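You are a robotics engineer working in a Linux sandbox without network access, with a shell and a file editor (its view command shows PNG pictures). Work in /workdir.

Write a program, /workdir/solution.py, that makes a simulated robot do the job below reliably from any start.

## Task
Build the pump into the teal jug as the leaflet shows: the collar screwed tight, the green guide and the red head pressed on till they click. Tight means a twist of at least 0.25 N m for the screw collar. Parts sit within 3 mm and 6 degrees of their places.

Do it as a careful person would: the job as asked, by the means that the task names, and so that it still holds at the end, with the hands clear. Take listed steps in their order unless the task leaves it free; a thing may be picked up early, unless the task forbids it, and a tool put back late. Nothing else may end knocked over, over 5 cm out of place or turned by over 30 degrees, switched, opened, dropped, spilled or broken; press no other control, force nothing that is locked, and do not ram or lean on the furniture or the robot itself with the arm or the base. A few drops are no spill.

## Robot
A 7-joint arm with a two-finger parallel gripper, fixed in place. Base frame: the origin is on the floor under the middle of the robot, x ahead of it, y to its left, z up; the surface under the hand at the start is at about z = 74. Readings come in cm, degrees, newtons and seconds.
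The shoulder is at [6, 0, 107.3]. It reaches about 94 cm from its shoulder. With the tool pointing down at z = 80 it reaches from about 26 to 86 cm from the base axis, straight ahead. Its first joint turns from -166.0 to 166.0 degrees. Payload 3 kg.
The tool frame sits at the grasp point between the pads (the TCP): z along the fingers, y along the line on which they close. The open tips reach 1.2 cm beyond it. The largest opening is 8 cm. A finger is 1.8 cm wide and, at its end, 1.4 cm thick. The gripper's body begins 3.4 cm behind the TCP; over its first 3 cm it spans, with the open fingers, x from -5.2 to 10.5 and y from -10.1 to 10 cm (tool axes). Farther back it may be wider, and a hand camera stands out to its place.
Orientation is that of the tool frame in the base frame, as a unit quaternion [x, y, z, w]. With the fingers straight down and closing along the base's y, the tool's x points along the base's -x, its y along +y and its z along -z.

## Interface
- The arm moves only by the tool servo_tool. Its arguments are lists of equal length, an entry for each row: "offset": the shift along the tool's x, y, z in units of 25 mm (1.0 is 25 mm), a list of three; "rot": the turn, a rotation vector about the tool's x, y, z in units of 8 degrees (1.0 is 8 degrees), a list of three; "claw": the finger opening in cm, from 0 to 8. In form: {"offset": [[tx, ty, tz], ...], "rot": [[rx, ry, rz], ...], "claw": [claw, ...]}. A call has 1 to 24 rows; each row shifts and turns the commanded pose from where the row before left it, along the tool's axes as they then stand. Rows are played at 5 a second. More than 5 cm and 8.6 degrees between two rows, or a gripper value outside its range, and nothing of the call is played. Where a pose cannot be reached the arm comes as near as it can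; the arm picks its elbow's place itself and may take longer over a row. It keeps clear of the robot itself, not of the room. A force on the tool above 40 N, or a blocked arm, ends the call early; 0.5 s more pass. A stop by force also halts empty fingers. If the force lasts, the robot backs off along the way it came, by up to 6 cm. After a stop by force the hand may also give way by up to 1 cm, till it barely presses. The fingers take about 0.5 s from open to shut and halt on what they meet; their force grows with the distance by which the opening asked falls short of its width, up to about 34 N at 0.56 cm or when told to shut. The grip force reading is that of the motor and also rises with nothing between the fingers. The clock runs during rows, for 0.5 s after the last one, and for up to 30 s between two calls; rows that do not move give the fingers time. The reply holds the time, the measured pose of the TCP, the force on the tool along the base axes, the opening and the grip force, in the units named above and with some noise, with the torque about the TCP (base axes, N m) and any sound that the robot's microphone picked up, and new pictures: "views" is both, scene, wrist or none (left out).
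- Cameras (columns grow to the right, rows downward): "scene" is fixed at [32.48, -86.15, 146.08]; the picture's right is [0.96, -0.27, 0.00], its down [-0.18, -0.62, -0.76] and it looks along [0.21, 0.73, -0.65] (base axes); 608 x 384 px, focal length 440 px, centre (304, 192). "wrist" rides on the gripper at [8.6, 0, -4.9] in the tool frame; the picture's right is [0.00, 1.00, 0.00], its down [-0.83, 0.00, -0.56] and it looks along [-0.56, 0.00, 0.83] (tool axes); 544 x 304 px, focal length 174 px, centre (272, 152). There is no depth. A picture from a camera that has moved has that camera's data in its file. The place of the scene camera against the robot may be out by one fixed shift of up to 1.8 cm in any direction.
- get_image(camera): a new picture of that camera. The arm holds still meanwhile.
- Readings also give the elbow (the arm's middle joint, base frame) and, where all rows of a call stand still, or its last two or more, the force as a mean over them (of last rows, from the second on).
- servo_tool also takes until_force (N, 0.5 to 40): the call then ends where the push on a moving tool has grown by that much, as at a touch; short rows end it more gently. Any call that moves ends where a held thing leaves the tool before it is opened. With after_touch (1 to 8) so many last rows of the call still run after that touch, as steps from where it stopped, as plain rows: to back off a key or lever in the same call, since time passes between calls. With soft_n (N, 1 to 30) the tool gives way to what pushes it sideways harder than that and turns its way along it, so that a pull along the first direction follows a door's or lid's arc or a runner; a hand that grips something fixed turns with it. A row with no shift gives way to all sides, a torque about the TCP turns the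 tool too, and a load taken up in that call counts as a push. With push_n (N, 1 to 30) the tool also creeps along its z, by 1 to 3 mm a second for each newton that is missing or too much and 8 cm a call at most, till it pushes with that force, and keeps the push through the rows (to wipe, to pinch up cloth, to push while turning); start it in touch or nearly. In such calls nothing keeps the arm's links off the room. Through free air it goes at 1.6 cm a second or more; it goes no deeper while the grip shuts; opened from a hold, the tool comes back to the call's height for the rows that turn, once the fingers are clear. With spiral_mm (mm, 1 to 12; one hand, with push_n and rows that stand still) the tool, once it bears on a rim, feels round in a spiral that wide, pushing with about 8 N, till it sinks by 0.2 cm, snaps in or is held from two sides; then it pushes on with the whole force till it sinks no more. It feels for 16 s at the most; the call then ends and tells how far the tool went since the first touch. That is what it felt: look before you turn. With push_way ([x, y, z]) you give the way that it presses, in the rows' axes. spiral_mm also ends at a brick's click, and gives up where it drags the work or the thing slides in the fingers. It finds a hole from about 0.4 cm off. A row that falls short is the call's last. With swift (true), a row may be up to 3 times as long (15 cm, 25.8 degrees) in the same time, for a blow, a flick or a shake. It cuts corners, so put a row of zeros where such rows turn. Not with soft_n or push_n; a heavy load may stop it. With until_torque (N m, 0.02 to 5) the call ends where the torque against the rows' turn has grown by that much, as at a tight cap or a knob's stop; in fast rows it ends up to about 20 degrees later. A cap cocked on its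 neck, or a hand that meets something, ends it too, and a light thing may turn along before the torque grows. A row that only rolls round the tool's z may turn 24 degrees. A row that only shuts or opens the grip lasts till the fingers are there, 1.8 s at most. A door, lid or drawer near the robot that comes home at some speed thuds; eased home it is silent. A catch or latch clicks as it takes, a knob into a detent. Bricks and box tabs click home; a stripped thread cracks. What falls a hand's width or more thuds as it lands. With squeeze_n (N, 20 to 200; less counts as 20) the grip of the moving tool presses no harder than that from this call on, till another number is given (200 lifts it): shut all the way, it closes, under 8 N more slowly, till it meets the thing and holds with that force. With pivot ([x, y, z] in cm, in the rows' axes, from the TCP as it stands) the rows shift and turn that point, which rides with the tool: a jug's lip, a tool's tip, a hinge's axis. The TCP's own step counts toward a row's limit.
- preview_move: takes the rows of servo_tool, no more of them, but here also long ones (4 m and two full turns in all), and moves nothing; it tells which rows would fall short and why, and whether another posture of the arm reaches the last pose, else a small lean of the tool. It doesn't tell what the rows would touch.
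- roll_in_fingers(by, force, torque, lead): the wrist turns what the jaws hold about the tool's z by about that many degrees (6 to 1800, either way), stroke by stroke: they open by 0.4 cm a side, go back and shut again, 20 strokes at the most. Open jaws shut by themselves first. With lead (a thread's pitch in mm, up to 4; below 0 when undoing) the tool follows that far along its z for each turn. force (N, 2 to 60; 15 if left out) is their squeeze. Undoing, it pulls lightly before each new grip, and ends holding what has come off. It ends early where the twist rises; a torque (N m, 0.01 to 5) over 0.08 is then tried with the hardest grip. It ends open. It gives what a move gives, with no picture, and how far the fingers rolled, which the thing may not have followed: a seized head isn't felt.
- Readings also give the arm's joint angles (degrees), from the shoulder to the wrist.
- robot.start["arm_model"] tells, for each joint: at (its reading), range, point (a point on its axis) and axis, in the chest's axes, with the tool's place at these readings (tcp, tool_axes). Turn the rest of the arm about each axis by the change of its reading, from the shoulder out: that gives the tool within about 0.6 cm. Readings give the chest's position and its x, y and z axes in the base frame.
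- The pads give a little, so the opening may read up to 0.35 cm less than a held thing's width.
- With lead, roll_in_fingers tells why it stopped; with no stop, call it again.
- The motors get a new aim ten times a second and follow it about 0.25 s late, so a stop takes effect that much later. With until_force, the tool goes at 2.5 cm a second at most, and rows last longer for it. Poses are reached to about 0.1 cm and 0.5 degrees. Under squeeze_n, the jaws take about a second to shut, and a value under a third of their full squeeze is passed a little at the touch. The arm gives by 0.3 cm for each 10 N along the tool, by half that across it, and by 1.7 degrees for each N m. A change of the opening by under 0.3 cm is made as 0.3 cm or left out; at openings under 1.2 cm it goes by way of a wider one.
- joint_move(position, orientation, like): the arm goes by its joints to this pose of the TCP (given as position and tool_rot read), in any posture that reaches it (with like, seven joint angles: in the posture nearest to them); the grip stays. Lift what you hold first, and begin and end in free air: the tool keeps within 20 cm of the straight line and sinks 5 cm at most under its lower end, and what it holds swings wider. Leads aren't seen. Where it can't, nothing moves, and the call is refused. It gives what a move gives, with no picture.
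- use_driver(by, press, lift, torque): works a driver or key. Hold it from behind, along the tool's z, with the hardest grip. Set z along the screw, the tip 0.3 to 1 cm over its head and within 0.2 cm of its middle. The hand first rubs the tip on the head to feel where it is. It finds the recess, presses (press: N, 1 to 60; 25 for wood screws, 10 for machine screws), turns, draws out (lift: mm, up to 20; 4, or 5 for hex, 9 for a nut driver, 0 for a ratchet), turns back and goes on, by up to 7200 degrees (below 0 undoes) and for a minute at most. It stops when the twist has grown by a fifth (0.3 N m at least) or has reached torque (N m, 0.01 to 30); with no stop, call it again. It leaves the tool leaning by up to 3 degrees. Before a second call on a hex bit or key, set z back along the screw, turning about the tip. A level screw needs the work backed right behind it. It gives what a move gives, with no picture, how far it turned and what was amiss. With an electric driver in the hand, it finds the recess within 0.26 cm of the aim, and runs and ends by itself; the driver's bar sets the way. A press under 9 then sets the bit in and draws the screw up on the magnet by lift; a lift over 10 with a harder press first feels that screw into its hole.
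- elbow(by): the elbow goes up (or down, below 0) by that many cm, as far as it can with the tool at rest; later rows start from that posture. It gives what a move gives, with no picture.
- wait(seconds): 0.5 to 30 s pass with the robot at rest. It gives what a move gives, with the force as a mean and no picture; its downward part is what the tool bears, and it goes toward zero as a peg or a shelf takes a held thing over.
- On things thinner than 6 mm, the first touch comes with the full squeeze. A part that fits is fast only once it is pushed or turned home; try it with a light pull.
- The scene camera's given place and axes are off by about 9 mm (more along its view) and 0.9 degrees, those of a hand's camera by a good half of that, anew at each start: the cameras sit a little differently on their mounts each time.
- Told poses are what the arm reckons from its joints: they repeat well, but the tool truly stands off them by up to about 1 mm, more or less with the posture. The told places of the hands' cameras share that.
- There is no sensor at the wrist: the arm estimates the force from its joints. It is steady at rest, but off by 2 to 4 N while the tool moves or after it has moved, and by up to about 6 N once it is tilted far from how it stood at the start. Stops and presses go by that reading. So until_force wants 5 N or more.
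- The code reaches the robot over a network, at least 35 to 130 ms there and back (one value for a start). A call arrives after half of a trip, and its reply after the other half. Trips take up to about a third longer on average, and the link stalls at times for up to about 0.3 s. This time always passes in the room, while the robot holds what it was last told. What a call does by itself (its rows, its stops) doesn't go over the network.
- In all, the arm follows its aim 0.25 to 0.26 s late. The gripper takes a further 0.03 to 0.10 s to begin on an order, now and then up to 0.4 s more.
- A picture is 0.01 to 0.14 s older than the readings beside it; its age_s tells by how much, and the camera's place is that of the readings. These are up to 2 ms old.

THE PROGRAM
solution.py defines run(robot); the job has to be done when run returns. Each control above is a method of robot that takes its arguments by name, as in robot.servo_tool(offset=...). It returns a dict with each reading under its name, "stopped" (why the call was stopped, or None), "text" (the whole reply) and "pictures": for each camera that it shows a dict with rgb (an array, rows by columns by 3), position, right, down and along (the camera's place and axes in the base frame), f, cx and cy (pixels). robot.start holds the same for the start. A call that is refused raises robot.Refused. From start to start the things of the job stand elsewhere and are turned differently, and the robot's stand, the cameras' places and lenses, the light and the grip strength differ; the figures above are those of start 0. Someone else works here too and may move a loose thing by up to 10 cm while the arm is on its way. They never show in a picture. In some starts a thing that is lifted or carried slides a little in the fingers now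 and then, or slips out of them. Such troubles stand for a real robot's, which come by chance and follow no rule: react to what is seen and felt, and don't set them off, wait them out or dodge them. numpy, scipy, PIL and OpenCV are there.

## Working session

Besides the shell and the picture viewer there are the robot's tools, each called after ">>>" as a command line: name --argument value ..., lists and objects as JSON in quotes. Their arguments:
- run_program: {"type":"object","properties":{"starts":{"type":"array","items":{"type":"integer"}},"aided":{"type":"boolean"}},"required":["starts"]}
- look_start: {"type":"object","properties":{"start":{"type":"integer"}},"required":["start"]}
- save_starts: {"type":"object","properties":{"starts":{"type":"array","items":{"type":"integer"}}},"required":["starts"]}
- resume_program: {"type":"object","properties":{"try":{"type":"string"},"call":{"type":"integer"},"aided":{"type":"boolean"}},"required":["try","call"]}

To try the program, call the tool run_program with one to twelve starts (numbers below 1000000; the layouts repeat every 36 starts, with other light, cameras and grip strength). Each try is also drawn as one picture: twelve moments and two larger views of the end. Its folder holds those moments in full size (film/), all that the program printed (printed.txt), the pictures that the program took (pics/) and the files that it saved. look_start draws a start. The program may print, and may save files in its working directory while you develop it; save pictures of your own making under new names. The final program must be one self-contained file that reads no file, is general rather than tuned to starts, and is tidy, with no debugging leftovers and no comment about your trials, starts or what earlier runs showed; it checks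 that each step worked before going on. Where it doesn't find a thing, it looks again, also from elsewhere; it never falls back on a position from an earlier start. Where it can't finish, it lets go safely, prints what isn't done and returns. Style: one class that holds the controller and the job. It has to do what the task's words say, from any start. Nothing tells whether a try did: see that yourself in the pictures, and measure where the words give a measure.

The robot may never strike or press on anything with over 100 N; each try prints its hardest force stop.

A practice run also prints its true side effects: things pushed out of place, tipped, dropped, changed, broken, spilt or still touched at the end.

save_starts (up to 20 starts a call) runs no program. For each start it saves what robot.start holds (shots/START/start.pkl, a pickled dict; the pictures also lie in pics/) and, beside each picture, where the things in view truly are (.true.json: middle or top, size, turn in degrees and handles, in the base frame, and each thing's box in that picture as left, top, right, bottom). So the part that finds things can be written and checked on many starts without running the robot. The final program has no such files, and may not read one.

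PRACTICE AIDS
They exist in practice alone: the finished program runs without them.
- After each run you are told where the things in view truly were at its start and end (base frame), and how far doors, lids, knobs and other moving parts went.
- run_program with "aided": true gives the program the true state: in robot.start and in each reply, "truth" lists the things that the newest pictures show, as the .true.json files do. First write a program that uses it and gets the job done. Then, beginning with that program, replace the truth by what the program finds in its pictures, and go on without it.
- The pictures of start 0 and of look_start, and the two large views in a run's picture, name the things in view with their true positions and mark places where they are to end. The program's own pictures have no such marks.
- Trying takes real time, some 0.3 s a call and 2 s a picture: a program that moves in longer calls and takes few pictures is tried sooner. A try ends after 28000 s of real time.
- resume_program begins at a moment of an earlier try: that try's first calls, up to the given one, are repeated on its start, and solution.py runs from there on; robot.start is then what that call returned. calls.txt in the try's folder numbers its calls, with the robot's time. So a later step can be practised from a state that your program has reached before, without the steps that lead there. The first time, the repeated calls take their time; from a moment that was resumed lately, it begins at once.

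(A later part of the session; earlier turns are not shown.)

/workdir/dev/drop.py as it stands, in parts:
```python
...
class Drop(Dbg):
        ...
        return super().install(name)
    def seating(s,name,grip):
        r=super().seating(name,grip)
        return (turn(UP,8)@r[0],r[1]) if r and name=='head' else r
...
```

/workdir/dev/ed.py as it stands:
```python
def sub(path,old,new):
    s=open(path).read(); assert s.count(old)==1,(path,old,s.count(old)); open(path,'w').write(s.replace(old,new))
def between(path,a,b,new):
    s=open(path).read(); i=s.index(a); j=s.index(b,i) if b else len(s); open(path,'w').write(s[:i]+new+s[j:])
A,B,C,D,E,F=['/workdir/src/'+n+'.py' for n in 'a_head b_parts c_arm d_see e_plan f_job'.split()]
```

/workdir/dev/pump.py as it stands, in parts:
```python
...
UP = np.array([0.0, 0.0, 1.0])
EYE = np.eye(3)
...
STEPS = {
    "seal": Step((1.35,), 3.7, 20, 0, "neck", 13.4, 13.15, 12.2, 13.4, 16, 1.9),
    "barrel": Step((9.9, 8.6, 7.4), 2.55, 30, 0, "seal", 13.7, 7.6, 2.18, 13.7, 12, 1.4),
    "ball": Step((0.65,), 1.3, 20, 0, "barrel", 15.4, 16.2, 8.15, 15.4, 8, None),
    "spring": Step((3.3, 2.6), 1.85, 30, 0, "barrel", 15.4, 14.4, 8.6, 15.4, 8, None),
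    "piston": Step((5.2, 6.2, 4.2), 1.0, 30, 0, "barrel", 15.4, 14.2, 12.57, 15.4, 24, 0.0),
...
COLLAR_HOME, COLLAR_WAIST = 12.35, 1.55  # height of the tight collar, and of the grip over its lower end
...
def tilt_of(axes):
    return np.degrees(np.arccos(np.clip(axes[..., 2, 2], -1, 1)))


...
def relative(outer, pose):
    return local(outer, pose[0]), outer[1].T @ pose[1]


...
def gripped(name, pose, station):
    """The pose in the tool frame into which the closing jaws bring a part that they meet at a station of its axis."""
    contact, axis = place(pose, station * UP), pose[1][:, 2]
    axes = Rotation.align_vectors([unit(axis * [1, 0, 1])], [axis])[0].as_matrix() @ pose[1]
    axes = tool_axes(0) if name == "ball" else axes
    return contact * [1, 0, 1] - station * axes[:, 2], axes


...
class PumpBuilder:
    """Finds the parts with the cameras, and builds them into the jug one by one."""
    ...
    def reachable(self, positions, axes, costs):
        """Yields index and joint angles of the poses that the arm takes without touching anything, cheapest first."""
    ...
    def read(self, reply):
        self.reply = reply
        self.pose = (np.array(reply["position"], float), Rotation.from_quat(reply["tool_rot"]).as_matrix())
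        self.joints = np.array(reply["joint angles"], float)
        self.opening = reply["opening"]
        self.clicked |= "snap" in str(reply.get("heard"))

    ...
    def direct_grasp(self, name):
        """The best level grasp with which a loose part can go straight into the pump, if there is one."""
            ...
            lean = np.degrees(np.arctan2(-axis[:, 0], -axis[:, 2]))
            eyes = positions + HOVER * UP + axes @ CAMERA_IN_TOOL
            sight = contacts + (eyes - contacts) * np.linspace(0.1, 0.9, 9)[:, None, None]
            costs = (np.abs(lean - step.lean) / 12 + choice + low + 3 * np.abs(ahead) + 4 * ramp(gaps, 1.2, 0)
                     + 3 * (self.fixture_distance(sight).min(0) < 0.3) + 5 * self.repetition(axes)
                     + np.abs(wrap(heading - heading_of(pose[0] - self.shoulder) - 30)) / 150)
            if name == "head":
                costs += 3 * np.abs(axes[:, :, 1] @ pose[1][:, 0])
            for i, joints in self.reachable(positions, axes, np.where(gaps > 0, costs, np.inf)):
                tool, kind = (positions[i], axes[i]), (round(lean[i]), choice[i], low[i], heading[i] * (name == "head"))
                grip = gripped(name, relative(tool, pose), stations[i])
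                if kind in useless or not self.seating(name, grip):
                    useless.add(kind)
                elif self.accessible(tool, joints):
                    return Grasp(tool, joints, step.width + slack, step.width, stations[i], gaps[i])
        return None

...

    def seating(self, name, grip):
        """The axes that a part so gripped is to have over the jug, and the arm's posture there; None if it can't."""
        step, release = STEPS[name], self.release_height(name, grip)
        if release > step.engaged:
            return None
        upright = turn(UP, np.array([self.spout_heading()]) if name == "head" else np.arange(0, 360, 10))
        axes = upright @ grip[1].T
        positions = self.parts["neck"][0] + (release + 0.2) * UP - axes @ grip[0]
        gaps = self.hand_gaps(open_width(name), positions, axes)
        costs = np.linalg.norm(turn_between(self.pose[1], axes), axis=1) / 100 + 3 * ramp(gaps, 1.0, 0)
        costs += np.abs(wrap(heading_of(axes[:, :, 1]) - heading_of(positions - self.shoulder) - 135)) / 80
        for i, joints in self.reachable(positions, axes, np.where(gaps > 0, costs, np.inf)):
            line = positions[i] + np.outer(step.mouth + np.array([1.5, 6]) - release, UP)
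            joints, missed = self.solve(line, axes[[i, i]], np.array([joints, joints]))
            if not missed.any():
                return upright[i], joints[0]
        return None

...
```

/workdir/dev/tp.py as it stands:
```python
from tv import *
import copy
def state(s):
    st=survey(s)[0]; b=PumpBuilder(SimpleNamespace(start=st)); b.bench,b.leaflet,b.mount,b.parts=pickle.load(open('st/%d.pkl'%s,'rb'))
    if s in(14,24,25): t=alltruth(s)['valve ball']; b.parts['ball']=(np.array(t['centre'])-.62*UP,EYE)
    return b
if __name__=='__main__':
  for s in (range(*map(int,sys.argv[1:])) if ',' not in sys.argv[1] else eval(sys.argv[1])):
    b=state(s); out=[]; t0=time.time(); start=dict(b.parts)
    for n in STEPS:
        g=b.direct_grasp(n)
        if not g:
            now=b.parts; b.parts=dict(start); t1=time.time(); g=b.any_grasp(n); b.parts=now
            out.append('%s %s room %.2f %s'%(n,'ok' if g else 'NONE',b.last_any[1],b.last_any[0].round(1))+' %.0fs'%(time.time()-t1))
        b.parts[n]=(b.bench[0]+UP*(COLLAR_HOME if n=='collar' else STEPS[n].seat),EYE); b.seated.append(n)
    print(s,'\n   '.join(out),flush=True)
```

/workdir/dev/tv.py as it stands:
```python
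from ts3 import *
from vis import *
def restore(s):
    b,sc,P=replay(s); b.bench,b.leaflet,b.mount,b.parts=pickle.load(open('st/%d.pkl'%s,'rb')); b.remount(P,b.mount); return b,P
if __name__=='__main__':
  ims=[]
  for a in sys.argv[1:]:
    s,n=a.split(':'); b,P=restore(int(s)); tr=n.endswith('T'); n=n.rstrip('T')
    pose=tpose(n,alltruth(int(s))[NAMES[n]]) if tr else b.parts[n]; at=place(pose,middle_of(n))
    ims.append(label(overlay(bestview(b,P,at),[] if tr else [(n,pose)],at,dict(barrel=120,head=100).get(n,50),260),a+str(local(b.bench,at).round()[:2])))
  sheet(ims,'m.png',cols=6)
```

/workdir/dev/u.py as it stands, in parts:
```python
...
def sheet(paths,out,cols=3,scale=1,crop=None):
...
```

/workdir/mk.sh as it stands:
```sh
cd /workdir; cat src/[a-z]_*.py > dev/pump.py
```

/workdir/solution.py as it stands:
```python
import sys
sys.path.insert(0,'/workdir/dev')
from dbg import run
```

```bash
cd /workdir/dev; export OMP_NUM_THREADS=1; cp pump.py pump_old.py; cat > e63.py <<'E'
from ed import *
sub(E,'''    def seating(self, name, grip):
        """The axes that a part so gripped is to have over the jug, and the arm's posture there; None if it can't."""''','''    def seating(self, name, grip, spare=0.0):
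        """The axes that a part so gripped is to have over the jug, and the arm's posture there; None if it can't.

        The hand has to have that much room to `spare` there.
        """''')
sub(E,'''        for i, joints in self.reachable(positions, axes, np.where(gaps > 0, costs, np.inf)):
            line = positions[i] + np.outer(step.mouth''','''        for i, joints in self.reachable(positions, axes, np.where(gaps > spare, costs, np.inf)):
            line = positions[i] + np.outer(step.mouth''')
sub(E,'not self.seating(name, grip):','not self.seating(name, grip, spare=0.17):')
E
python e63.py; sh ../mk.sh; cat > q28.py <<'E'
from tp import *
import pump_old
def show(b,n,g):
    if not g: return 'NONE'
    grip=gripped(n,relative(g.pose,b.parts[n]),g.station)
    return 'room %.2f st %.1f tilt %.0f %s'%(g.room,g.station,180-tilt_of(g.pose[1]),grip[0])
for s in range(33):
    b=state(s)
    for n in STEPS:
        o=pump_old.PumpBuilder.__new__(pump_old.PumpBuilder); o.__dict__.update(b.__dict__)
        x,y=show(b,n,o.direct_grasp(n)),show(b,n,b.direct_grasp(n))
        if x!=y: print(s,n,'| old',x,'| new',y,flush=True)
        b.parts[n]=(b.bench[0]+UP*(COLLAR_HOME if n=='collar' else STEPS[n].seat),EYE); b.seated.append(n)
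E
time timeout 570 python q28.py
```

```text
5 collar | old room 2.28 st 1.4 tilt 35 [-0.97  0.    1.69] | new room 1.68 st 1.4 tilt 40 [-1.09  0.    1.6 ]
8 barrel | old room 1.49 st 7.4 tilt 0 [-7.35  0.    1.43] | new room 1.49 st 7.4 tilt 0 [7.35 0.   1.43]
11 collar | old room 2.27 st 1.4 tilt 35 [-0.98 -0.    1.69] | new room 1.68 st 1.4 tilt 40 [-1.09 -0.    1.6 ]
12 collar | old room 1.57 st 1.4 tilt 35 [-1.12 -0.    1.9 ] | new room 1.19 st 1.4 tilt 40 [-1.09  0.    1.6 ]
14 collar | old room 2.05 st 1.4 tilt 35 [-1.12  0.    1.9 ] | new room 1.67 st 1.4 tilt 40 [-1.09  0.    1.6 ]
15 collar | old room 2.27 st 1.4 tilt 35 [-0.98  0.    1.69] | new room 1.68 st 1.4 tilt 40 [-1.09  0.    1.6 ]
16 barrel | old room 1.42 st 9.9 tilt 0 [-9.88 -0.    1.55] | new room 1.52 st 8.6 tilt 5 [-8.47  0.    1.95]
16 collar | old room 2.54 st 1.4 tilt 35 [-1.12  0.    1.9 ] | new room 1.70 st 1.4 tilt 40 [-1.09  0.    1.6 ]
17 collar | old room 2.28 st 1.4 tilt 35 [-0.98  0.    1.69] | new room 1.69 st 1.4 tilt 40 [-1.09  0.    1.6 ]
19 collar | old room 2.14 st 1.4 tilt 35 [-1.12  0.    1.9 ] | new room 1.57 st 1.4 tilt 40 [-1.09 -0.    1.6 ]
20 collar | old room 2.53 st 1.4 tilt 35 [-1.12  0.    1.9 ] | new room 1.68 st 1.4 tilt 40 [-1.09  0.    1.6 ]
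23 collar | old room 0.86 st 1.4 tilt 35 [-1.12 -0.    1.9 ] | new room 1.01 st 1.4 tilt 40 [-1.38  0.    1.95]
25 collar | old room 2.53 st 1.4 tilt 35 [-1.12 -0.    1.9 ] | new room 1.68 st 1.4 tilt 40 [-1.09 -0.    1.6 ]
27 barrel | old room 1.35 st 8.6 tilt 5 [ 8.63 -0.    0.74] | new room 1.61 st 7.4 tilt 5 [ 7.24 -0.    2.  ]
27 collar | old room 1.89 st 1.4 tilt 35 [-0.98 -0.    1.69] | new room 1.57 st 1.4 tilt 40 [-1.09 -0.    1.6 ]
real	4m59.454s
user	4m56.001s
sys	0m7.305s
```

```bash
cd /workdir; sed -i 's/def seating(s,name,grip):/def seating(s,name,grip,spare=0.0):/; s/super().seating(name,grip)/super().seating(name,grip,spare)/' dev/drop.py; cp dev/pump.py solution.py; cp -r src src_044; python -c "import ast;ast.parse(open('solution.py').read())"; python -m pyflakes solution.py 2>&1 | head; awk 'length>120' solution.py | wc -l
```

```text
python3.13: No module named pyflakes
0
```

>>> run_program --starts '[120,121,122,123,124,125,126,127,128,129,130,131]'

```text
start 120: the program ran to its end; ended at 1001 s after 608 calls; force stops 0; side effects: none; picture: runs/044_start120/film.png
truly, at the start (base frame, cm): neck seal middle [39.6, 70.4, 74.7], turned -4.0 degrees; pump barrel middle [43.9, 30.1, 75.3], turned -106.0 degrees; pump spring middle [41.5, 59.4, 76.0], turned -126.0 degrees; pump piston middle [52.9, 49.8, 77.5], turned -40.0 degrees; dose ring middle [63.4, 57.8, 74.6], turned -55.0 degrees; screw collar middle [69.7, 26.0, 75.0], turned -104.0 degrees; stem guide middle [72.7, 9.9, 74.8], turned 18.0 degrees; pump head middle [75.4, 31.7, 75.2], turned 156.0 degrees
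truly, at the end (base frame, cm): pump barrel middle [61.4, 40.2, 82.8], turned -151.0 degrees; dose ring middle [61.4, 40.2, 91.0], turned -26.0 degrees; screw collar middle [61.4, 40.2, 87.4], turned 21.0 degrees; stem guide middle [61.4, 40.2, 89.5], turned 60.0 degrees; pump head middle [62.8, 38.6, 93.7], turned -50.0 degrees; teal quart jug middle [61.4, 40.2, 81.0], turned -50.0 degrees; pump leaflet middle [82.4, 61.3, 87.3], turned -52.0 degrees
the pump is built

start 121: the program ran to its end; ended at 775 s after 463 calls; force stops 0; side effects: none; picture: runs/044_start121/film.png
truly, at the start (base frame, cm): neck seal middle [12.6, 51.9, 74.7], turned -83.0 degrees; pump barrel middle [32.1, 72.3, 75.3], turned -68.0 degrees; valve ball middle [49.6, 51.0, 74.6], turned -132.0 degrees; pump spring middle [18.5, 63.5, 76.0], turned 39.0 degrees; pump piston middle [23.5, 64.7, 77.5], turned -102.0 degrees; dose ring middle [50.5, 59.2, 74.6], turned 174.0 degrees; screw collar middle [36.1, 33.5, 75.0], turned 177.0 degrees; stem guide middle [37.4, 43.1, 74.8], turned -152.0 degrees; pump head middle [21.2, 43.5, 75.2], turned 176.0 degrees
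truly, at the end (base frame, cm): dose ring middle [36.7, 57.9, 91.0], turned -136.0 degrees; screw collar middle [36.6, 57.8, 87.4], turned 35.0 degrees; stem guide middle [36.7, 57.9, 89.5], turned -131.0 degrees; pump head middle [38.0, 56.3, 93.7], turned -50.0 degrees; teal quart jug middle [36.6, 57.8, 81.0], turned -50.0 degrees; pump leaflet middle [62.8, 73.1, 87.3], turned -49.0 degrees
the pump is built

start 122: the program ran to its end; ended at 899 s after 545 calls; force stops 0; side effects: none; picture: runs/044_start122/film.png
truly, at the start (base frame, cm): neck seal middle [38.5, 41.7, 74.7], turned 29.0 degrees; pump barrel middle [55.8, 62.0, 75.3], turned -54.0 degrees; pump spring middle [36.3, 51.8, 76.0], turned 109.0 degrees; pump piston middle [43.5, 74.7, 77.5], turned 165.0 degrees; dose ring middle [70.4, 37.5, 74.6], turned -19.0 degrees; screw collar middle [51.7, 40.0, 75.0], turned 123.0 degrees; stem guide middle [74.5, 29.8, 74.8], turned 28.0 degrees; pump head middle [59.8, 18.0, 75.2], turned -88.0 degrees
truly, at the end (base frame, cm): dose ring middle [61.4, 47.3, 91.0], turned -28.0 degrees; screw collar middle [61.4, 47.2, 87.4], turned -111.0 degrees; stem guide middle [61.4, 47.3, 89.5], turned 61.0 degrees; pump head middle [62.8, 45.7, 93.7], turned -50.0 degrees; teal quart jug middle [61.4, 47.2, 81.0], turned -50.0 degrees; pump leaflet middle [73.4, 72.4, 87.3], turned -46.0 degrees
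the pump is built

start 123: the program ran to its end; ended at 725 s after 448 calls; force stops 0; side effects: none; picture: runs/044_start123/film.png
truly, at the start (base frame, cm): neck seal middle [21.3, 55.5, 74.7], turned 16.0 degrees; pump barrel middle [28.2, 47.5, 75.3], turned 19.0 degrees; valve ball middle [45.3, 49.7, 74.6], turned 167.0 degrees; pump spring middle [19.9, 73.2, 76.0], turned 89.0 degrees; pump piston middle [36.2, 71.7, 77.5], turned 176.0 degrees; dose ring middle [53.6, 32.3, 74.6], turned 119.0 degrees; screw collar middle [54.0, 50.3, 75.0], turned 109.0 degrees; stem guide middle [45.0, 44.7, 74.8], turned 43.0 degrees; pump head middle [52.3, 61.5, 75.2], turned 67.0 degrees; teal quart jug middle [36.6, 57.8, 81.0], turned -45.0 degrees
truly, at the end (base frame, cm): pump barrel middle [36.7, 57.8, 82.8], turned 158.0 degrees; dose ring middle [36.7, 57.8, 91.0], turned 160.0 degrees; screw collar middle [36.6, 57.8, 87.4], turned 35.0 degrees; stem guide middle [36.7, 57.8, 89.5], turned 62.0 degrees; pump head middle [38.0, 56.2, 93.7], turned -50.0 degrees; teal quart jug middle [36.6, 57.8, 81.0], turned -50.0 degrees; pump leaflet middle [60.3, 77.4, 87.3], turned -44.0 degrees
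the pump is built

start 124: the program ran to its end; ended at 735 s after 465 calls; force stops 0; side effects: none; picture: runs/044_start124/film.png
truly, at the start (base frame, cm): neck seal middle [55.0, 46.3, 74.7], turned -157.0 degrees; pump barrel middle [40.0, 67.9, 75.5], turned 162.0 degrees; valve ball middle [39.3, 38.7, 74.6], turned -10.0 degrees; pump spring middle [29.6, 60.8, 76.0], turned 73.0 degrees; pump piston middle [21.8, 69.2, 77.5], turned -88.0 degrees; dose ring middle [43.8, 32.6, 74.6], turned -179.0 degrees; screw collar middle [50.3, 23.5, 75.0], turned 137.0 degrees; stem guide middle [57.7, 52.8, 74.8], turned 120.0 degrees; pump head middle [68.1, 42.4, 75.2], turned 83.0 degrees; teal quart jug middle [40.2, 54.3, 81.0], turned -45.0 degrees
truly, at the end (base frame, cm): pump barrel middle [40.2, 54.3, 82.8], turned 36.0 degrees; dose ring middle [40.2, 54.4, 91.0], turned -149.0 degrees; screw collar middle [40.2, 54.3, 87.4], turned -19.0 degrees; stem guide middle [40.2, 54.3, 89.5], turned 160.0 degrees; pump head middle [41.5, 52.8, 93.7], turned -50.0 degrees; teal quart jug middle [40.2, 54.3, 81.0], turned -50.0 degrees; pump leaflet middle [55.2, 81.6, 87.3], turned -46.0 degrees
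the pump is built

start 125: the program ran to its end; ended at 1142 s after 702 calls; force stops 1, the hardest at 40 N; side effects: none; picture: runs/044_start125/film.png
truly, at the start (base frame, cm): neck seal middle [88.8, 27.0, 74.7], turned -113.0 degrees; pump barrel middle [74.2, 13.7, 75.3], turned 85.0 degrees; valve ball middle [66.1, 30.7, 74.6], turned -41.0 degrees; pump spring middle [55.5, 13.2, 76.0], turned -31.0 degrees; pump piston middle [75.5, 26.4, 77.5], turned -14.0 degrees; dose ring middle [62.2, -0.3, 74.6], turned -127.0 degrees; screw collar middle [61.6, 13.1, 75.0], turned 119.0 degrees; stem guide middle [80.2, -20.7, 74.8], turned 75.0 degrees; pump head middle [72.2, -18.6, 75.2], turned 0.0 degrees; teal quart jug middle [76.8, 0.0, 81.0], turned -90.0 degrees
truly, at the end (base frame, cm): pump barrel middle [76.9, 0.0, 82.8], turned 94.0 degrees; dose ring middle [76.9, 0.0, 91.0], turned -118.0 degrees; screw collar middle [76.8, 0.0, 87.4], turned -50.0 degrees; stem guide middle [76.9, 0.0, 89.5], turned 107.0 degrees; pump head middle [76.7, -2.0, 93.7], turned -95.0 degrees; teal quart jug middle [76.8, 0.0, 81.0], turned -95.0 degrees; pump leaflet middle [105.7, 4.3, 87.3], turned -97.0 degrees
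the head slipped out of the fingers; trying again
the spout pointed off its heading; trying again
the pump is built

start 126: the program ran to its end; ended at 908 s after 585 calls; force stops 0; side effects: none; picture: runs/044_start126/film.png
truly, at the start (base frame, cm): neck seal middle [19.5, 70.8, 74.7], turned -157.0 degrees; pump barrel middle [39.0, 79.4, 75.4], turned 12.0 degrees; valve ball middle [32.3, 57.4, 74.6], turned 59.0 degrees; pump spring middle [16.4, 81.2, 76.0], turned 87.0 degrees; pump piston middle [5.9, 70.7, 77.5], turned 55.0 degrees; dose ring middle [43.0, 42.3, 74.6], turned 40.0 degrees; screw collar middle [55.6, 40.4, 75.0], turned -24.0 degrees; stem guide middle [68.8, 28.9, 74.8], turned 12.0 degrees; pump head middle [76.3, 40.8, 75.2], turned 94.0 degrees; teal quart jug middle [47.2, 54.3, 81.0], turned -45.0 degrees
truly, at the end (base frame, cm): pump barrel middle [47.3, 54.4, 82.8], turned 105.0 degrees; dose ring middle [47.3, 54.4, 91.0], turned 41.0 degrees; screw collar middle [47.2, 54.3, 87.4], turned -129.0 degrees; stem guide middle [47.3, 54.4, 89.5], turned 22.0 degrees; pump head middle [48.6, 52.8, 93.7], turned -50.0 degrees; teal quart jug middle [47.2, 54.3, 81.0], turned -50.0 degrees; pump leaflet middle [69.9, 71.8, 87.3], turned -51.0 degrees
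the guide slipped out of the fingers; trying again
the guide slipped out of the fingers; trying again
the pump is built

start 127: the program ran to its end; ended at 707 s after 443 calls; force stops 0; side effects: none; picture: runs/044_start127/film.png
truly, at the start (base frame, cm): neck seal middle [53.5, 10.9, 74.7], turned 168.0 degrees; pump barrel middle [45.2, 26.2, 75.3], turned -89.0 degrees; pump spring middle [57.3, 34.3, 76.0], turned 50.0 degrees; pump piston middle [59.9, 12.8, 77.5], turned 104.0 degrees; dose ring middle [77.1, -6.2, 74.6], turned -10.0 degrees; screw collar middle [49.7, -17.7, 75.0], turned -163.0 degrees; stem guide middle [51.3, -7.2, 74.8], turned -158.0 degrees; pump head middle [69.1, -12.2, 75.2], turned 105.0 degrees; teal quart jug middle [66.8, 0.0, 81.0], turned -90.0 degrees
truly, at the end (base frame, cm): dose ring middle [66.9, 0.0, 91.0], turned 10.0 degrees; screw collar middle [66.8, 0.0, 87.4], turned 74.0 degrees; stem guide middle [66.9, 0.0, 89.5], turned -132.0 degrees; pump head middle [66.6, -2.1, 93.7], turned -95.0 degrees; teal quart jug middle [66.8, 0.0, 81.0], turned -95.0 degrees; pump leaflet middle [91.5, 2.6, 87.3], turned -85.0 degrees
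the pump is built

start 128: the program ran to its end; ended at 764 s after 481 calls; force stops 0; side effects: none; picture: runs/044_start128/film.png
truly, at the start (base frame, cm): neck seal middle [82.9, 2.6, 74.7], turned -180.0 degrees; pump barrel middle [79.5, 21.6, 75.3], turned -92.0 degrees; valve ball middle [60.0, 35.0, 74.6], turned -62.0 degrees; pump spring middle [66.1, 40.1, 76.0], turned -110.0 degrees; pump piston middle [73.3, 26.9, 77.5], turned 26.0 degrees; dose ring middle [53.0, 14.2, 74.6], turned 60.0 degrees; screw collar middle [45.7, 0.9, 75.0], turned -2.0 degrees; stem guide middle [61.1, -1.1, 74.8], turned 99.0 degrees; pump head middle [67.1, -11.1, 75.2], turned 97.0 degrees
truly, at the end (base frame, cm): pump barrel middle [71.8, 10.0, 82.8], turned 153.0 degrees; dose ring middle [71.8, 10.0, 91.0], turned 63.0 degrees; screw collar middle [71.8, 10.0, 87.4], turned -146.0 degrees; stem guide middle [71.8, 10.0, 89.5], turned 118.0 degrees; pump head middle [71.7, 7.9, 93.7], turned -95.0 degrees; teal quart jug middle [71.8, 10.0, 81.0], turned -95.0 degrees; pump leaflet middle [102.8, 11.4, 87.3], turned -95.0 degrees
the pump is built

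start 129: the program ran to its end; ended at 906 s after 550 calls; force stops 0; side effects: none; picture: runs/044_start129/film.png
truly, at the start (base frame, cm): neck seal middle [54.6, 52.2, 74.7], turned -117.0 degrees; pump barrel middle [53.6, 34.9, 75.3], turned -84.0 degrees; valve ball middle [69.3, 5.8, 74.6], turned 88.0 degrees; pump spring middle [78.3, 10.5, 76.0], turned -57.0 degrees; pump piston middle [81.1, 37.1, 77.5], turned -22.0 degrees; dose ring middle [76.4, 3.3, 74.6], turned 155.0 degrees; screw collar middle [50.9, 9.7, 75.0], turned 138.0 degrees; stem guide middle [57.5, -5.1, 74.8], turned 136.0 degrees; pump head middle [78.3, -6.0, 75.2], turned -159.0 degrees
truly, at the end (base frame, cm): pump barrel middle [66.9, 15.0, 82.8], turned 7.0 degrees; dose ring middle [66.9, 15.0, 91.0], turned 126.0 degrees; screw collar middle [66.8, 15.0, 87.4], turned -67.0 degrees; stem guide middle [66.9, 15.0, 89.5], turned 176.0 degrees; pump head middle [66.7, 12.9, 93.7], turned -95.0 degrees; teal quart jug middle [66.8, 15.0, 81.0], turned -95.0 degrees; pump leaflet middle [96.4, 22.0, 87.3], turned -88.0 degrees
the spring slipped out of the fingers; trying again
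the head slipped out of the fingers; trying again
the pump is built

start 130: the program ran to its end; ended at 893 s after 537 calls; force stops 0; side effects: none; picture: runs/044_start130/film.png
truly, at the start (base frame, cm): neck seal middle [42.9, 53.7, 74.7], turned -64.0 degrees; pump barrel middle [28.9, 69.0, 75.3], turned 123.0 degrees; valve ball middle [30.3, 55.2, 74.6], turned 88.0 degrees; pump spring middle [49.7, 47.5, 76.0], turned 40.0 degrees; pump piston middle [21.8, 52.6, 77.5], turned 17.0 degrees; dose ring middle [62.6, 66.2, 74.6], turned 14.0 degrees; screw collar middle [54.3, 33.2, 75.0], turned -140.0 degrees; stem guide middle [73.4, 54.1, 74.8], turned 64.0 degrees; pump head middle [80.2, 28.7, 75.2], turned 25.0 degrees
truly, at the end (base frame, cm): pump barrel middle [57.9, 50.8, 82.8], turned 124.0 degrees; dose ring middle [57.9, 50.8, 91.0], turned 108.0 degrees; screw collar middle [57.8, 50.8, 87.4], turned 89.0 degrees; stem guide middle [57.9, 50.8, 89.5], turned 152.0 degrees; pump head middle [59.2, 49.2, 93.7], turned -50.0 degrees; teal quart jug middle [57.8, 50.8, 81.0], turned -50.0 degrees; pump leaflet middle [83.0, 69.5, 87.3], turned -52.0 degrees
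the pump is built

start 131: the program ran to its end; ended at 787 s after 501 calls; force stops 0; side effects: none; picture: runs/044_start131/film.png
truly, at the start (base frame, cm): neck seal middle [15.6, -47.7, 74.7], turned 20.0 degrees; pump barrel middle [68.6, -61.7, 75.3], turned 18.0 degrees; pump spring middle [27.9, -42.7, 76.0], turned -8.0 degrees; pump piston middle [51.2, -71.2, 77.5], turned -17.0 degrees; dose ring middle [17.6, -56.8, 74.6], turned -70.0 degrees; screw collar middle [18.6, -66.9, 75.0], turned -45.0 degrees; stem guide middle [6.5, -38.6, 74.8], turned -13.0 degrees; pump head middle [10.6, -56.7, 75.2], turned -79.0 degrees
truly, at the end (base frame, cm): screw collar middle [30.0, -56.8, 87.4], turned 27.0 degrees; stem guide middle [30.0, -56.9, 89.5], turned 17.0 degrees; pump head middle [27.9, -56.7, 93.7], turned 175.0 degrees; teal quart jug middle [30.0, -56.8, 81.0], turned 175.0 degrees; pump leaflet middle [23.3, -83.3, 87.3], turned -175.0 degrees
the pump is built
```

```bash
cd /workdir/dev; python -c "
from u import *
import glob
ims=[]
for s in range(120,132):
    f=sorted(glob.glob('/workdir/runs/044_start%d/pics/*_wrist.png'%s))[-1]
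    ims.append(f)
sheet(ims,'o.png',cols=4,scale=1.5,crop=(172,50,372,230))
"
```

```text
(no output)
```

View /workdir/dev/o.png

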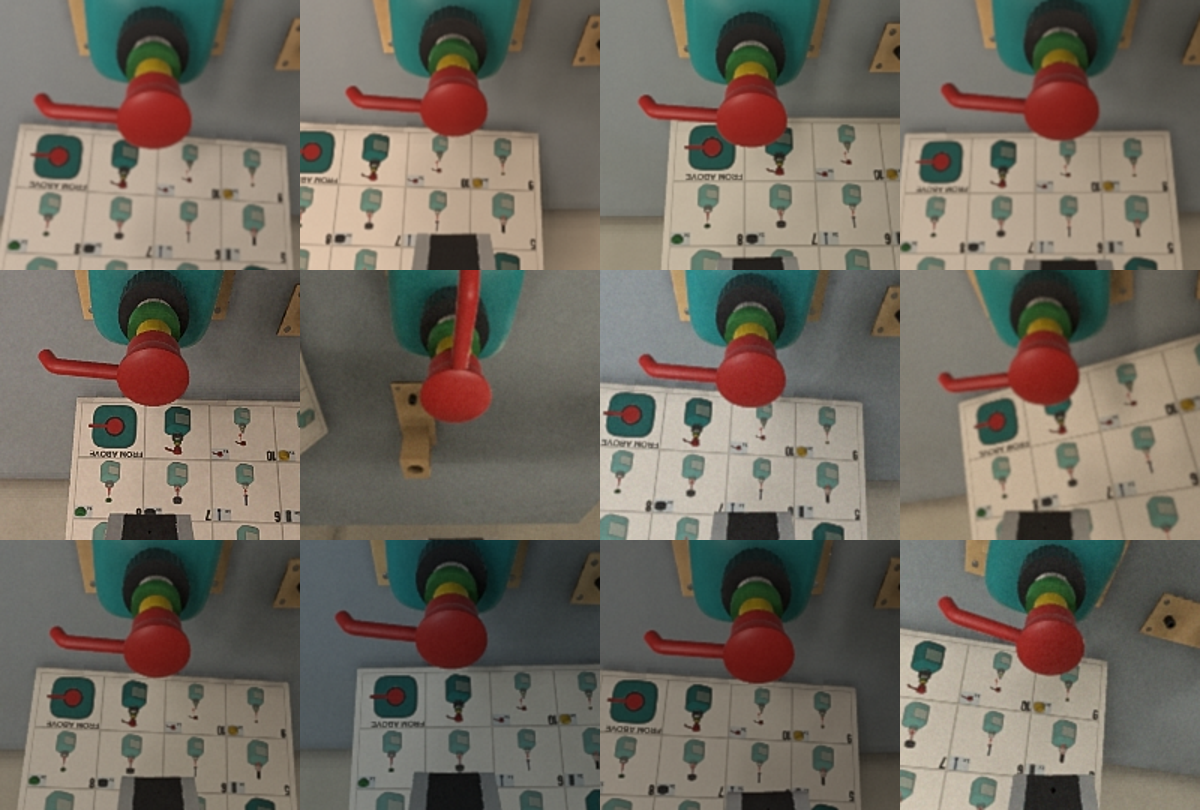

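View /workdir/runs/044_start131/film.png

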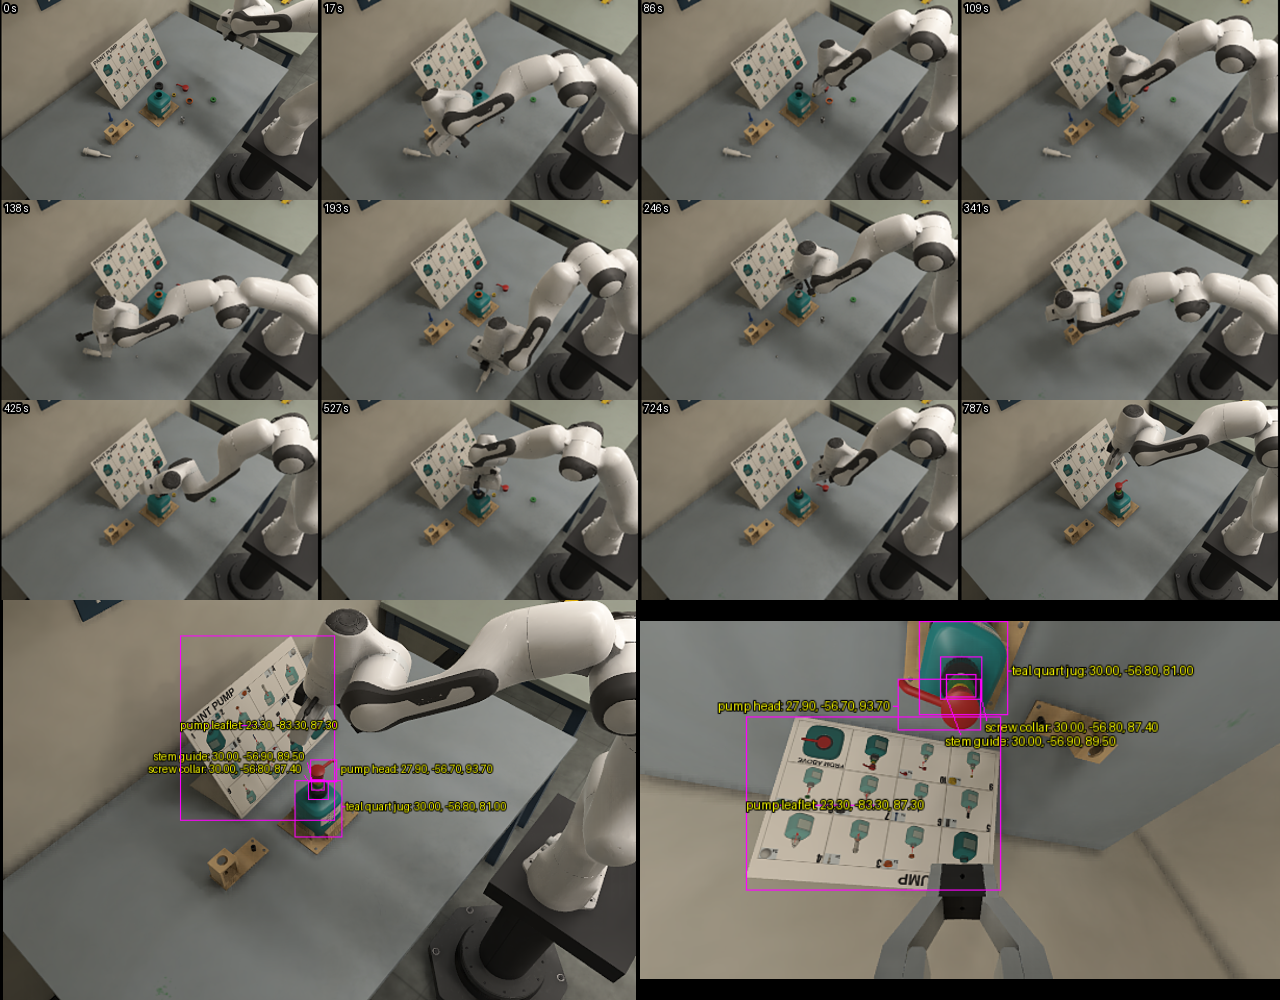

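>>> run_program --starts '[132,133,134,135,136,137,138,139,140,141,142,143]'

```text
start 132: the program ran to its end; ended at 881 s after 555 calls; force stops 0; side effects: none; picture: runs/045_start132/film.png
truly, at the start (base frame, cm): neck seal middle [71.8, 46.7, 74.7], turned -125.0 degrees; pump barrel middle [42.3, 42.9, 75.3], turned -7.0 degrees; valve ball middle [46.7, 45.7, 75.2], turned 161.0 degrees; pump spring middle [64.7, 58.6, 76.0], turned 68.0 degrees; pump piston middle [29.1, 66.5, 77.5], turned -140.0 degrees; dose ring middle [61.4, 54.2, 74.6], turned -45.0 degrees; screw collar middle [66.9, 36.8, 75.0], turned 159.0 degrees; stem guide middle [78.7, 25.5, 74.8], turned 34.0 degrees; pump head middle [56.6, 31.8, 75.2], turned 46.0 degrees; teal quart jug middle [54.3, 47.2, 81.0], turned -45.0 degrees
truly, at the end (base frame, cm): pump barrel middle [54.3, 47.2, 82.8], turned -3.0 degrees; dose ring middle [54.4, 47.2, 91.0], turned -152.0 degrees; screw collar middle [54.3, 47.2, 87.4], turned -46.0 degrees; stem guide middle [54.3, 47.2, 89.5], turned 72.0 degrees; pump head middle [55.7, 45.6, 93.7], turned -50.0 degrees; teal quart jug middle [54.3, 47.2, 81.0], turned -50.0 degrees; pump leaflet middle [74.8, 67.9, 87.3], turned -48.0 degrees
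the pump is built

start 133: the program ran to its end; ended at 1082 s after 672 calls; force stops 0; side effects: none; picture: runs/045_start133/film.png
truly, at the start (base frame, cm): neck seal middle [72.3, 12.2, 74.7], turned -14.0 degrees; pump barrel middle [50.3, 25.6, 75.3], turned 140.0 degrees; pump spring middle [56.0, 44.6, 76.0], turned 43.0 degrees; pump piston middle [55.7, 61.8, 77.5], turned 33.0 degrees; dose ring middle [88.9, 26.5, 74.6], turned -118.0 degrees; screw collar middle [82.0, 9.4, 75.0], turned -165.0 degrees; stem guide middle [91.4, 3.3, 74.8], turned 74.0 degrees; pump head middle [72.7, -2.4, 75.2], turned 153.0 degrees
truly, at the end (base frame, cm): pump barrel middle [75.6, 25.9, 82.8], turned 123.0 degrees; dose ring middle [75.6, 25.9, 91.0], turned 145.0 degrees; screw collar middle [75.5, 26.0, 87.4], turned 131.0 degrees; stem guide middle [75.6, 25.9, 89.5], turned 120.0 degrees; pump head middle [76.8, 24.3, 93.7], turned -50.0 degrees; teal quart jug middle [75.5, 26.0, 81.0], turned -50.0 degrees; pump leaflet middle [91.7, 50.0, 87.3], turned -62.0 degrees
the ring slipped out of the fingers; trying again
the pump is built

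start 134: the program ran to its end; ended at 765 s after 451 calls; force stops 0; side effects: none; picture: runs/045_start134/film.png
truly, at the start (base frame, cm): neck seal middle [58.4, 1.6, 74.7], turned 12.0 degrees; pump barrel middle [57.8, 57.0, 75.3], turned -8.0 degrees; pump spring middle [51.4, 32.6, 76.0], turned 180.0 degrees; pump piston middle [75.3, 35.7, 77.5], turned -150.0 degrees; dose ring middle [50.1, 7.3, 74.6], turned 138.0 degrees; screw collar middle [44.8, -5.0, 75.0], turned -41.0 degrees; stem guide middle [65.2, -6.6, 74.8], turned -95.0 degrees; pump head middle [46.6, 22.3, 75.2], turned -88.0 degrees; teal quart jug middle [61.8, 15.0, 81.0], turned -90.0 degrees
truly, at the end (base frame, cm): pump barrel middle [61.9, 15.0, 82.8], turned -28.0 degrees; dose ring middle [61.9, 15.0, 91.0], turned 159.0 degrees; screw collar middle [61.8, 15.0, 87.4], turned 180.0 degrees; stem guide middle [61.9, 15.0, 89.5], turned -54.0 degrees; pump head middle [61.7, 12.9, 93.7], turned -95.0 degrees; teal quart jug middle [61.8, 15.0, 81.0], turned -95.0 degrees; pump leaflet middle [88.7, 9.6, 87.3], turned -79.0 degrees
the pump is built

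start 135: the program ran to its end; ended at 747 s after 464 calls; force stops 0; side effects: none; picture: runs/045_start135/film.png
truly, at the start (base frame, cm): neck seal middle [23.7, 48.0, 74.7], turned -159.0 degrees; pump barrel middle [32.7, 58.7, 75.3], turned -126.0 degrees; valve ball middle [46.0, 36.3, 74.6], turned 64.0 degrees; pump spring middle [16.4, 52.3, 76.0], turned 137.0 degrees; pump piston middle [40.0, 53.5, 77.5], turned 57.0 degrees; dose ring middle [62.8, 24.8, 74.6], turned 84.0 degrees; screw collar middle [52.5, 20.0, 75.0], turned 168.0 degrees; stem guide middle [47.6, 29.2, 74.8], turned -161.0 degrees; pump head middle [37.2, 40.5, 75.2], turned -82.0 degrees
truly, at the end (base frame, cm): pump barrel middle [47.3, 47.3, 82.8], turned 42.0 degrees; dose ring middle [47.3, 47.2, 91.0], turned 125.0 degrees; screw collar middle [47.2, 47.2, 87.4], turned 12.0 degrees; stem guide middle [47.3, 47.3, 89.5], turned -139.0 degrees; pump head middle [48.6, 45.6, 93.7], turned -51.0 degrees; teal quart jug middle [47.2, 47.2, 81.0], turned -50.0 degrees; pump leaflet middle [66.4, 54.7, 87.3], turned -46.0 degrees
the pump is built

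start 136: the program ran to its end; ended at 688 s after 435 calls; force stops 0; side effects: none; picture: runs/045_start136/film.png
truly, at the start (base frame, cm): neck seal middle [24.3, 50.5, 74.7], turned -16.0 degrees; pump barrel middle [24.3, 61.5, 75.3], turned 166.0 degrees; valve ball middle [19.7, 75.3, 74.6], turned 44.0 degrees; pump spring middle [9.9, 77.8, 76.0], turned 65.0 degrees; pump piston middle [36.4, 64.6, 77.5], turned -77.0 degrees; dose ring middle [68.8, 40.7, 74.6], turned -41.0 degrees; screw collar middle [56.3, 52.6, 75.0], turned 147.0 degrees; stem guide middle [49.2, 38.6, 74.8], turned 91.0 degrees; pump head middle [26.9, 34.3, 75.2], turned -63.0 degrees; teal quart jug middle [40.2, 54.3, 81.0], turned -45.0 degrees
truly, at the end (base frame, cm): dose ring middle [40.2, 54.4, 91.0], turned -2.0 degrees; screw collar middle [40.2, 54.3, 87.4], turned -42.0 degrees; stem guide middle [40.2, 54.4, 89.5], turned 121.0 degrees; pump head middle [41.5, 52.8, 93.7], turned -50.0 degrees; teal quart jug middle [40.2, 54.3, 81.0], turned -50.0 degrees; pump leaflet middle [63.6, 70.1, 87.3], turned -51.0 degrees
the pump is built

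start 137: the program ran to its end; ended at 864 s after 557 calls; force stops 0; side effects: none; picture: runs/045_start137/film.png
truly, at the start (base frame, cm): neck seal middle [40.4, 14.2, 74.7], turned 147.0 degrees; pump barrel middle [76.0, 0.5, 75.3], turned -12.0 degrees; valve ball middle [45.2, -2.5, 74.6], turned 40.0 degrees; pump spring middle [60.9, 18.7, 76.0], turned 167.0 degrees; pump piston middle [46.8, 26.5, 77.5], turned -7.0 degrees; dose ring middle [48.5, 6.0, 74.6], turned -127.0 degrees; screw collar middle [56.6, -16.0, 75.0], turned 166.0 degrees; stem guide middle [64.9, -22.2, 74.8], turned -57.0 degrees; pump head middle [57.0, -31.1, 75.2], turned -100.0 degrees; teal quart jug middle [61.8, 0.0, 81.0], turned -90.0 degrees
truly, at the end (base frame, cm): pump barrel middle [61.9, 0.0, 82.8], turned 0.0 degrees; dose ring middle [61.9, 0.0, 91.0], turned -107.0 degrees; screw collar middle [61.8, 0.0, 87.4], turned 36.0 degrees; stem guide middle [61.9, 0.0, 89.5], turned -37.0 degrees; pump head middle [61.7, -2.1, 93.7], turned -95.0 degrees; teal quart jug middle [61.8, 0.0, 81.0], turned -95.0 degrees; pump leaflet middle [90.3, 1.4, 87.3], turned -93.0 degrees
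the barrel slipped out of the fingers; trying again
the barrel doesn't go in; trying again
the pump is built

start 138: the program ran to its end; ended at 733 s after 475 calls; force stops 0; side effects: none; picture: runs/045_start138/film.png
truly, at the start (base frame, cm): neck seal middle [54.3, 58.7, 74.7], turned -150.0 degrees; pump barrel middle [18.2, 52.3, 75.3], turned 140.0 degrees; valve ball middle [61.3, 50.5, 74.6], turned -27.0 degrees; pump spring middle [41.7, 36.5, 76.0], turned 154.0 degrees; pump piston middle [25.1, 44.6, 77.5], turned -160.0 degrees; dose ring middle [43.7, 65.3, 74.6], turned -100.0 degrees; screw collar middle [47.0, 27.3, 75.0], turned 46.0 degrees; stem guide middle [67.8, 38.7, 74.8], turned -140.0 degrees; pump head middle [55.8, 41.6, 75.2], turned 36.0 degrees; teal quart jug middle [43.7, 50.8, 81.0], turned -45.0 degrees
truly, at the end (base frame, cm): dose ring middle [43.8, 50.8, 91.0], turned -80.0 degrees; screw collar middle [43.7, 50.8, 87.4], turned -122.0 degrees; stem guide middle [43.8, 50.8, 89.5], turned -94.0 degrees; pump head middle [45.1, 49.2, 93.7], turned -50.0 degrees; teal quart jug middle [43.7, 50.8, 81.0], turned -50.0 degrees; pump leaflet middle [68.1, 70.7, 87.3], turned -39.0 degrees
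the guide slipped out of the fingers; trying again
the pump is built

start 139: the program ran to its end; ended at 889 s after 547 calls; force stops 0; side effects: none; picture: runs/045_start139/film.png
truly, at the start (base frame, cm): neck seal middle [66.8, 49.7, 74.7], turned 56.0 degrees; pump barrel middle [43.6, 66.8, 75.3], turned 102.0 degrees; valve ball middle [48.2, 74.1, 74.6], turned 107.0 degrees; pump spring middle [39.0, 41.0, 76.0], turned 81.0 degrees; pump piston middle [33.3, 58.1, 77.5], turned -118.0 degrees; dose ring middle [56.6, 43.7, 74.6], turned -87.0 degrees; screw collar middle [35.3, 24.5, 75.0], turned -89.0 degrees; stem guide middle [61.9, 39.2, 74.8], turned 103.0 degrees; pump head middle [72.2, 40.6, 75.2], turned 177.0 degrees
truly, at the end (base frame, cm): pump barrel middle [47.3, 54.4, 82.8], turned 177.0 degrees; dose ring middle [47.3, 54.4, 91.0], turned -87.0 degrees; screw collar middle [47.2, 54.3, 87.4], turned 110.0 degrees; stem guide middle [47.3, 54.4, 89.5], turned 123.0 degrees; pump head middle [48.6, 52.8, 93.7], turned -50.0 degrees; teal quart jug middle [47.2, 54.3, 81.0], turned -50.0 degrees; pump leaflet middle [64.2, 77.0, 87.3], turned -45.0 degrees
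the pump is built

start 140: the program ran to its end; ended at 805 s after 517 calls; force stops 0; side effects: none; picture: runs/045_start140/film.png
truly, at the start (base frame, cm): neck seal middle [59.2, 44.4, 74.7], turned 136.0 degrees; pump barrel middle [55.6, 31.8, 75.3], turned 170.0 degrees; pump spring middle [45.5, 43.7, 76.0], turned 161.0 degrees; pump piston middle [48.6, 10.1, 77.5], turned 98.0 degrees; dose ring middle [71.5, 2.9, 74.6], turned -167.0 degrees; screw collar middle [58.4, 19.6, 75.0], turned -19.0 degrees; stem guide middle [49.5, -12.1, 74.8], turned 178.0 degrees; pump head middle [43.7, -3.8, 75.2], turned 3.0 degrees
truly, at the end (base frame, cm): pump barrel middle [61.8, 4.9, 82.8], turned 85.0 degrees; dose ring middle [61.8, 4.9, 91.0], turned 155.0 degrees; screw collar middle [61.8, 5.0, 87.4], turned 148.0 degrees; stem guide middle [61.8, 4.9, 89.5], turned -143.0 degrees; pump head middle [61.6, 2.9, 93.7], turned -95.0 degrees; teal quart jug middle [61.8, 5.0, 81.0], turned -95.0 degrees; pump leaflet middle [90.0, 15.6, 87.3], turned -96.0 degrees
the spring slipped out of the fingers; trying again
the spout pointed off its heading; trying again
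the pump is built

start 141: the program ran to its end; ended at 866 s after 573 calls; force stops 0; side effects: none; picture: runs/045_start141/film.png
truly, at the start (base frame, cm): neck seal middle [70.7, 17.1, 74.7], turned -84.0 degrees; pump barrel middle [54.7, 9.0, 75.3], turned -23.0 degrees; pump spring middle [62.2, -2.2, 76.0], turned 107.0 degrees; pump piston middle [53.3, -13.7, 77.5], turned 115.0 degrees; dose ring middle [71.2, -11.4, 74.6], turned -117.0 degrees; screw collar middle [57.8, -20.3, 75.0], turned 64.0 degrees; stem guide middle [71.4, -37.7, 74.8], turned -72.0 degrees; pump head middle [74.1, -51.0, 75.2], turned -163.0 degrees
truly, at the end (base frame, cm): dose ring middle [71.9, -25.1, 91.0], turned -7.0 degrees; screw collar middle [71.8, -25.0, 87.4], turned -55.0 degrees; stem guide middle [71.9, -25.0, 89.5], turned -103.0 degrees; pump head middle [71.7, -27.1, 93.7], turned -94.0 degrees; teal quart jug middle [71.8, -25.0, 81.0], turned -95.0 degrees; pump leaflet middle [99.0, -27.0, 87.3], turned -80.0 degrees
the pump is built

start 142: the program ran to its end; ended at 808 s after 482 calls; force stops 0; side effects: none; picture: runs/045_start142/film.png
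truly, at the start (base frame, cm): neck seal middle [35.0, 28.4, 74.7], turned -17.0 degrees; pump barrel middle [75.7, 27.0, 75.3], turned -2.0 degrees; pump spring middle [43.4, 48.3, 76.0], turned -78.0 degrees; pump piston middle [70.2, 13.7, 77.5], turned -165.0 degrees; dose ring middle [65.9, -5.0, 74.6], turned 48.0 degrees; screw collar middle [68.5, -19.0, 75.0], turned 67.0 degrees; stem guide middle [48.5, -14.7, 74.8], turned -146.0 degrees; pump head middle [49.0, 11.7, 75.2], turned -150.0 degrees; teal quart jug middle [61.8, 15.0, 81.0], turned -90.0 degrees
truly, at the end (base frame, cm): pump barrel middle [61.9, 15.0, 82.8], turned 146.0 degrees; dose ring middle [61.9, 15.0, 91.0], turned 78.0 degrees; screw collar middle [61.8, 15.0, 87.4], turned -37.0 degrees; stem guide middle [61.9, 15.0, 89.5], turned -91.0 degrees; pump head middle [61.7, 12.9, 93.7], turned -95.0 degrees; teal quart jug middle [61.8, 15.0, 81.0], turned -95.0 degrees; pump leaflet middle [92.5, 12.5, 87.3], turned -82.0 degrees
the pump is built

start 143: the program ran to its end; ended at 898 s after 568 calls; force stops 1, the hardest at 40 N; side effects: none; picture: runs/045_start143/film.png
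truly, at the start (base frame, cm): neck seal middle [17.8, 59.9, 74.7], turned -71.0 degrees; pump barrel middle [22.9, 78.3, 75.3], turned -128.0 degrees; pump spring middle [32.4, 72.0, 76.0], turned 95.0 degrees; pump piston middle [8.8, 74.1, 77.5], turned -86.0 degrees; dose ring middle [39.3, 45.8, 74.6], turned -42.0 degrees; screw collar middle [27.7, 64.4, 75.0], turned -93.0 degrees; stem guide middle [58.5, 47.9, 74.8], turned -125.0 degrees; pump head middle [55.4, 38.2, 75.2], turned -99.0 degrees
truly, at the end (base frame, cm): dose ring middle [43.7, 57.9, 91.0], turned -22.0 degrees; screw collar middle [43.7, 57.9, 87.4], turned 82.0 degrees; stem guide middle [43.7, 57.9, 89.5], turned -95.0 degrees; pump head middle [45.1, 56.4, 93.7], turned -49.0 degrees; teal quart jug middle [43.7, 57.9, 81.0], turned -49.0 degrees; pump leaflet middle [66.1, 74.3, 87.3], turned -41.0 degrees
the barrel slipped out of the fingers; trying again
the pump is built
```

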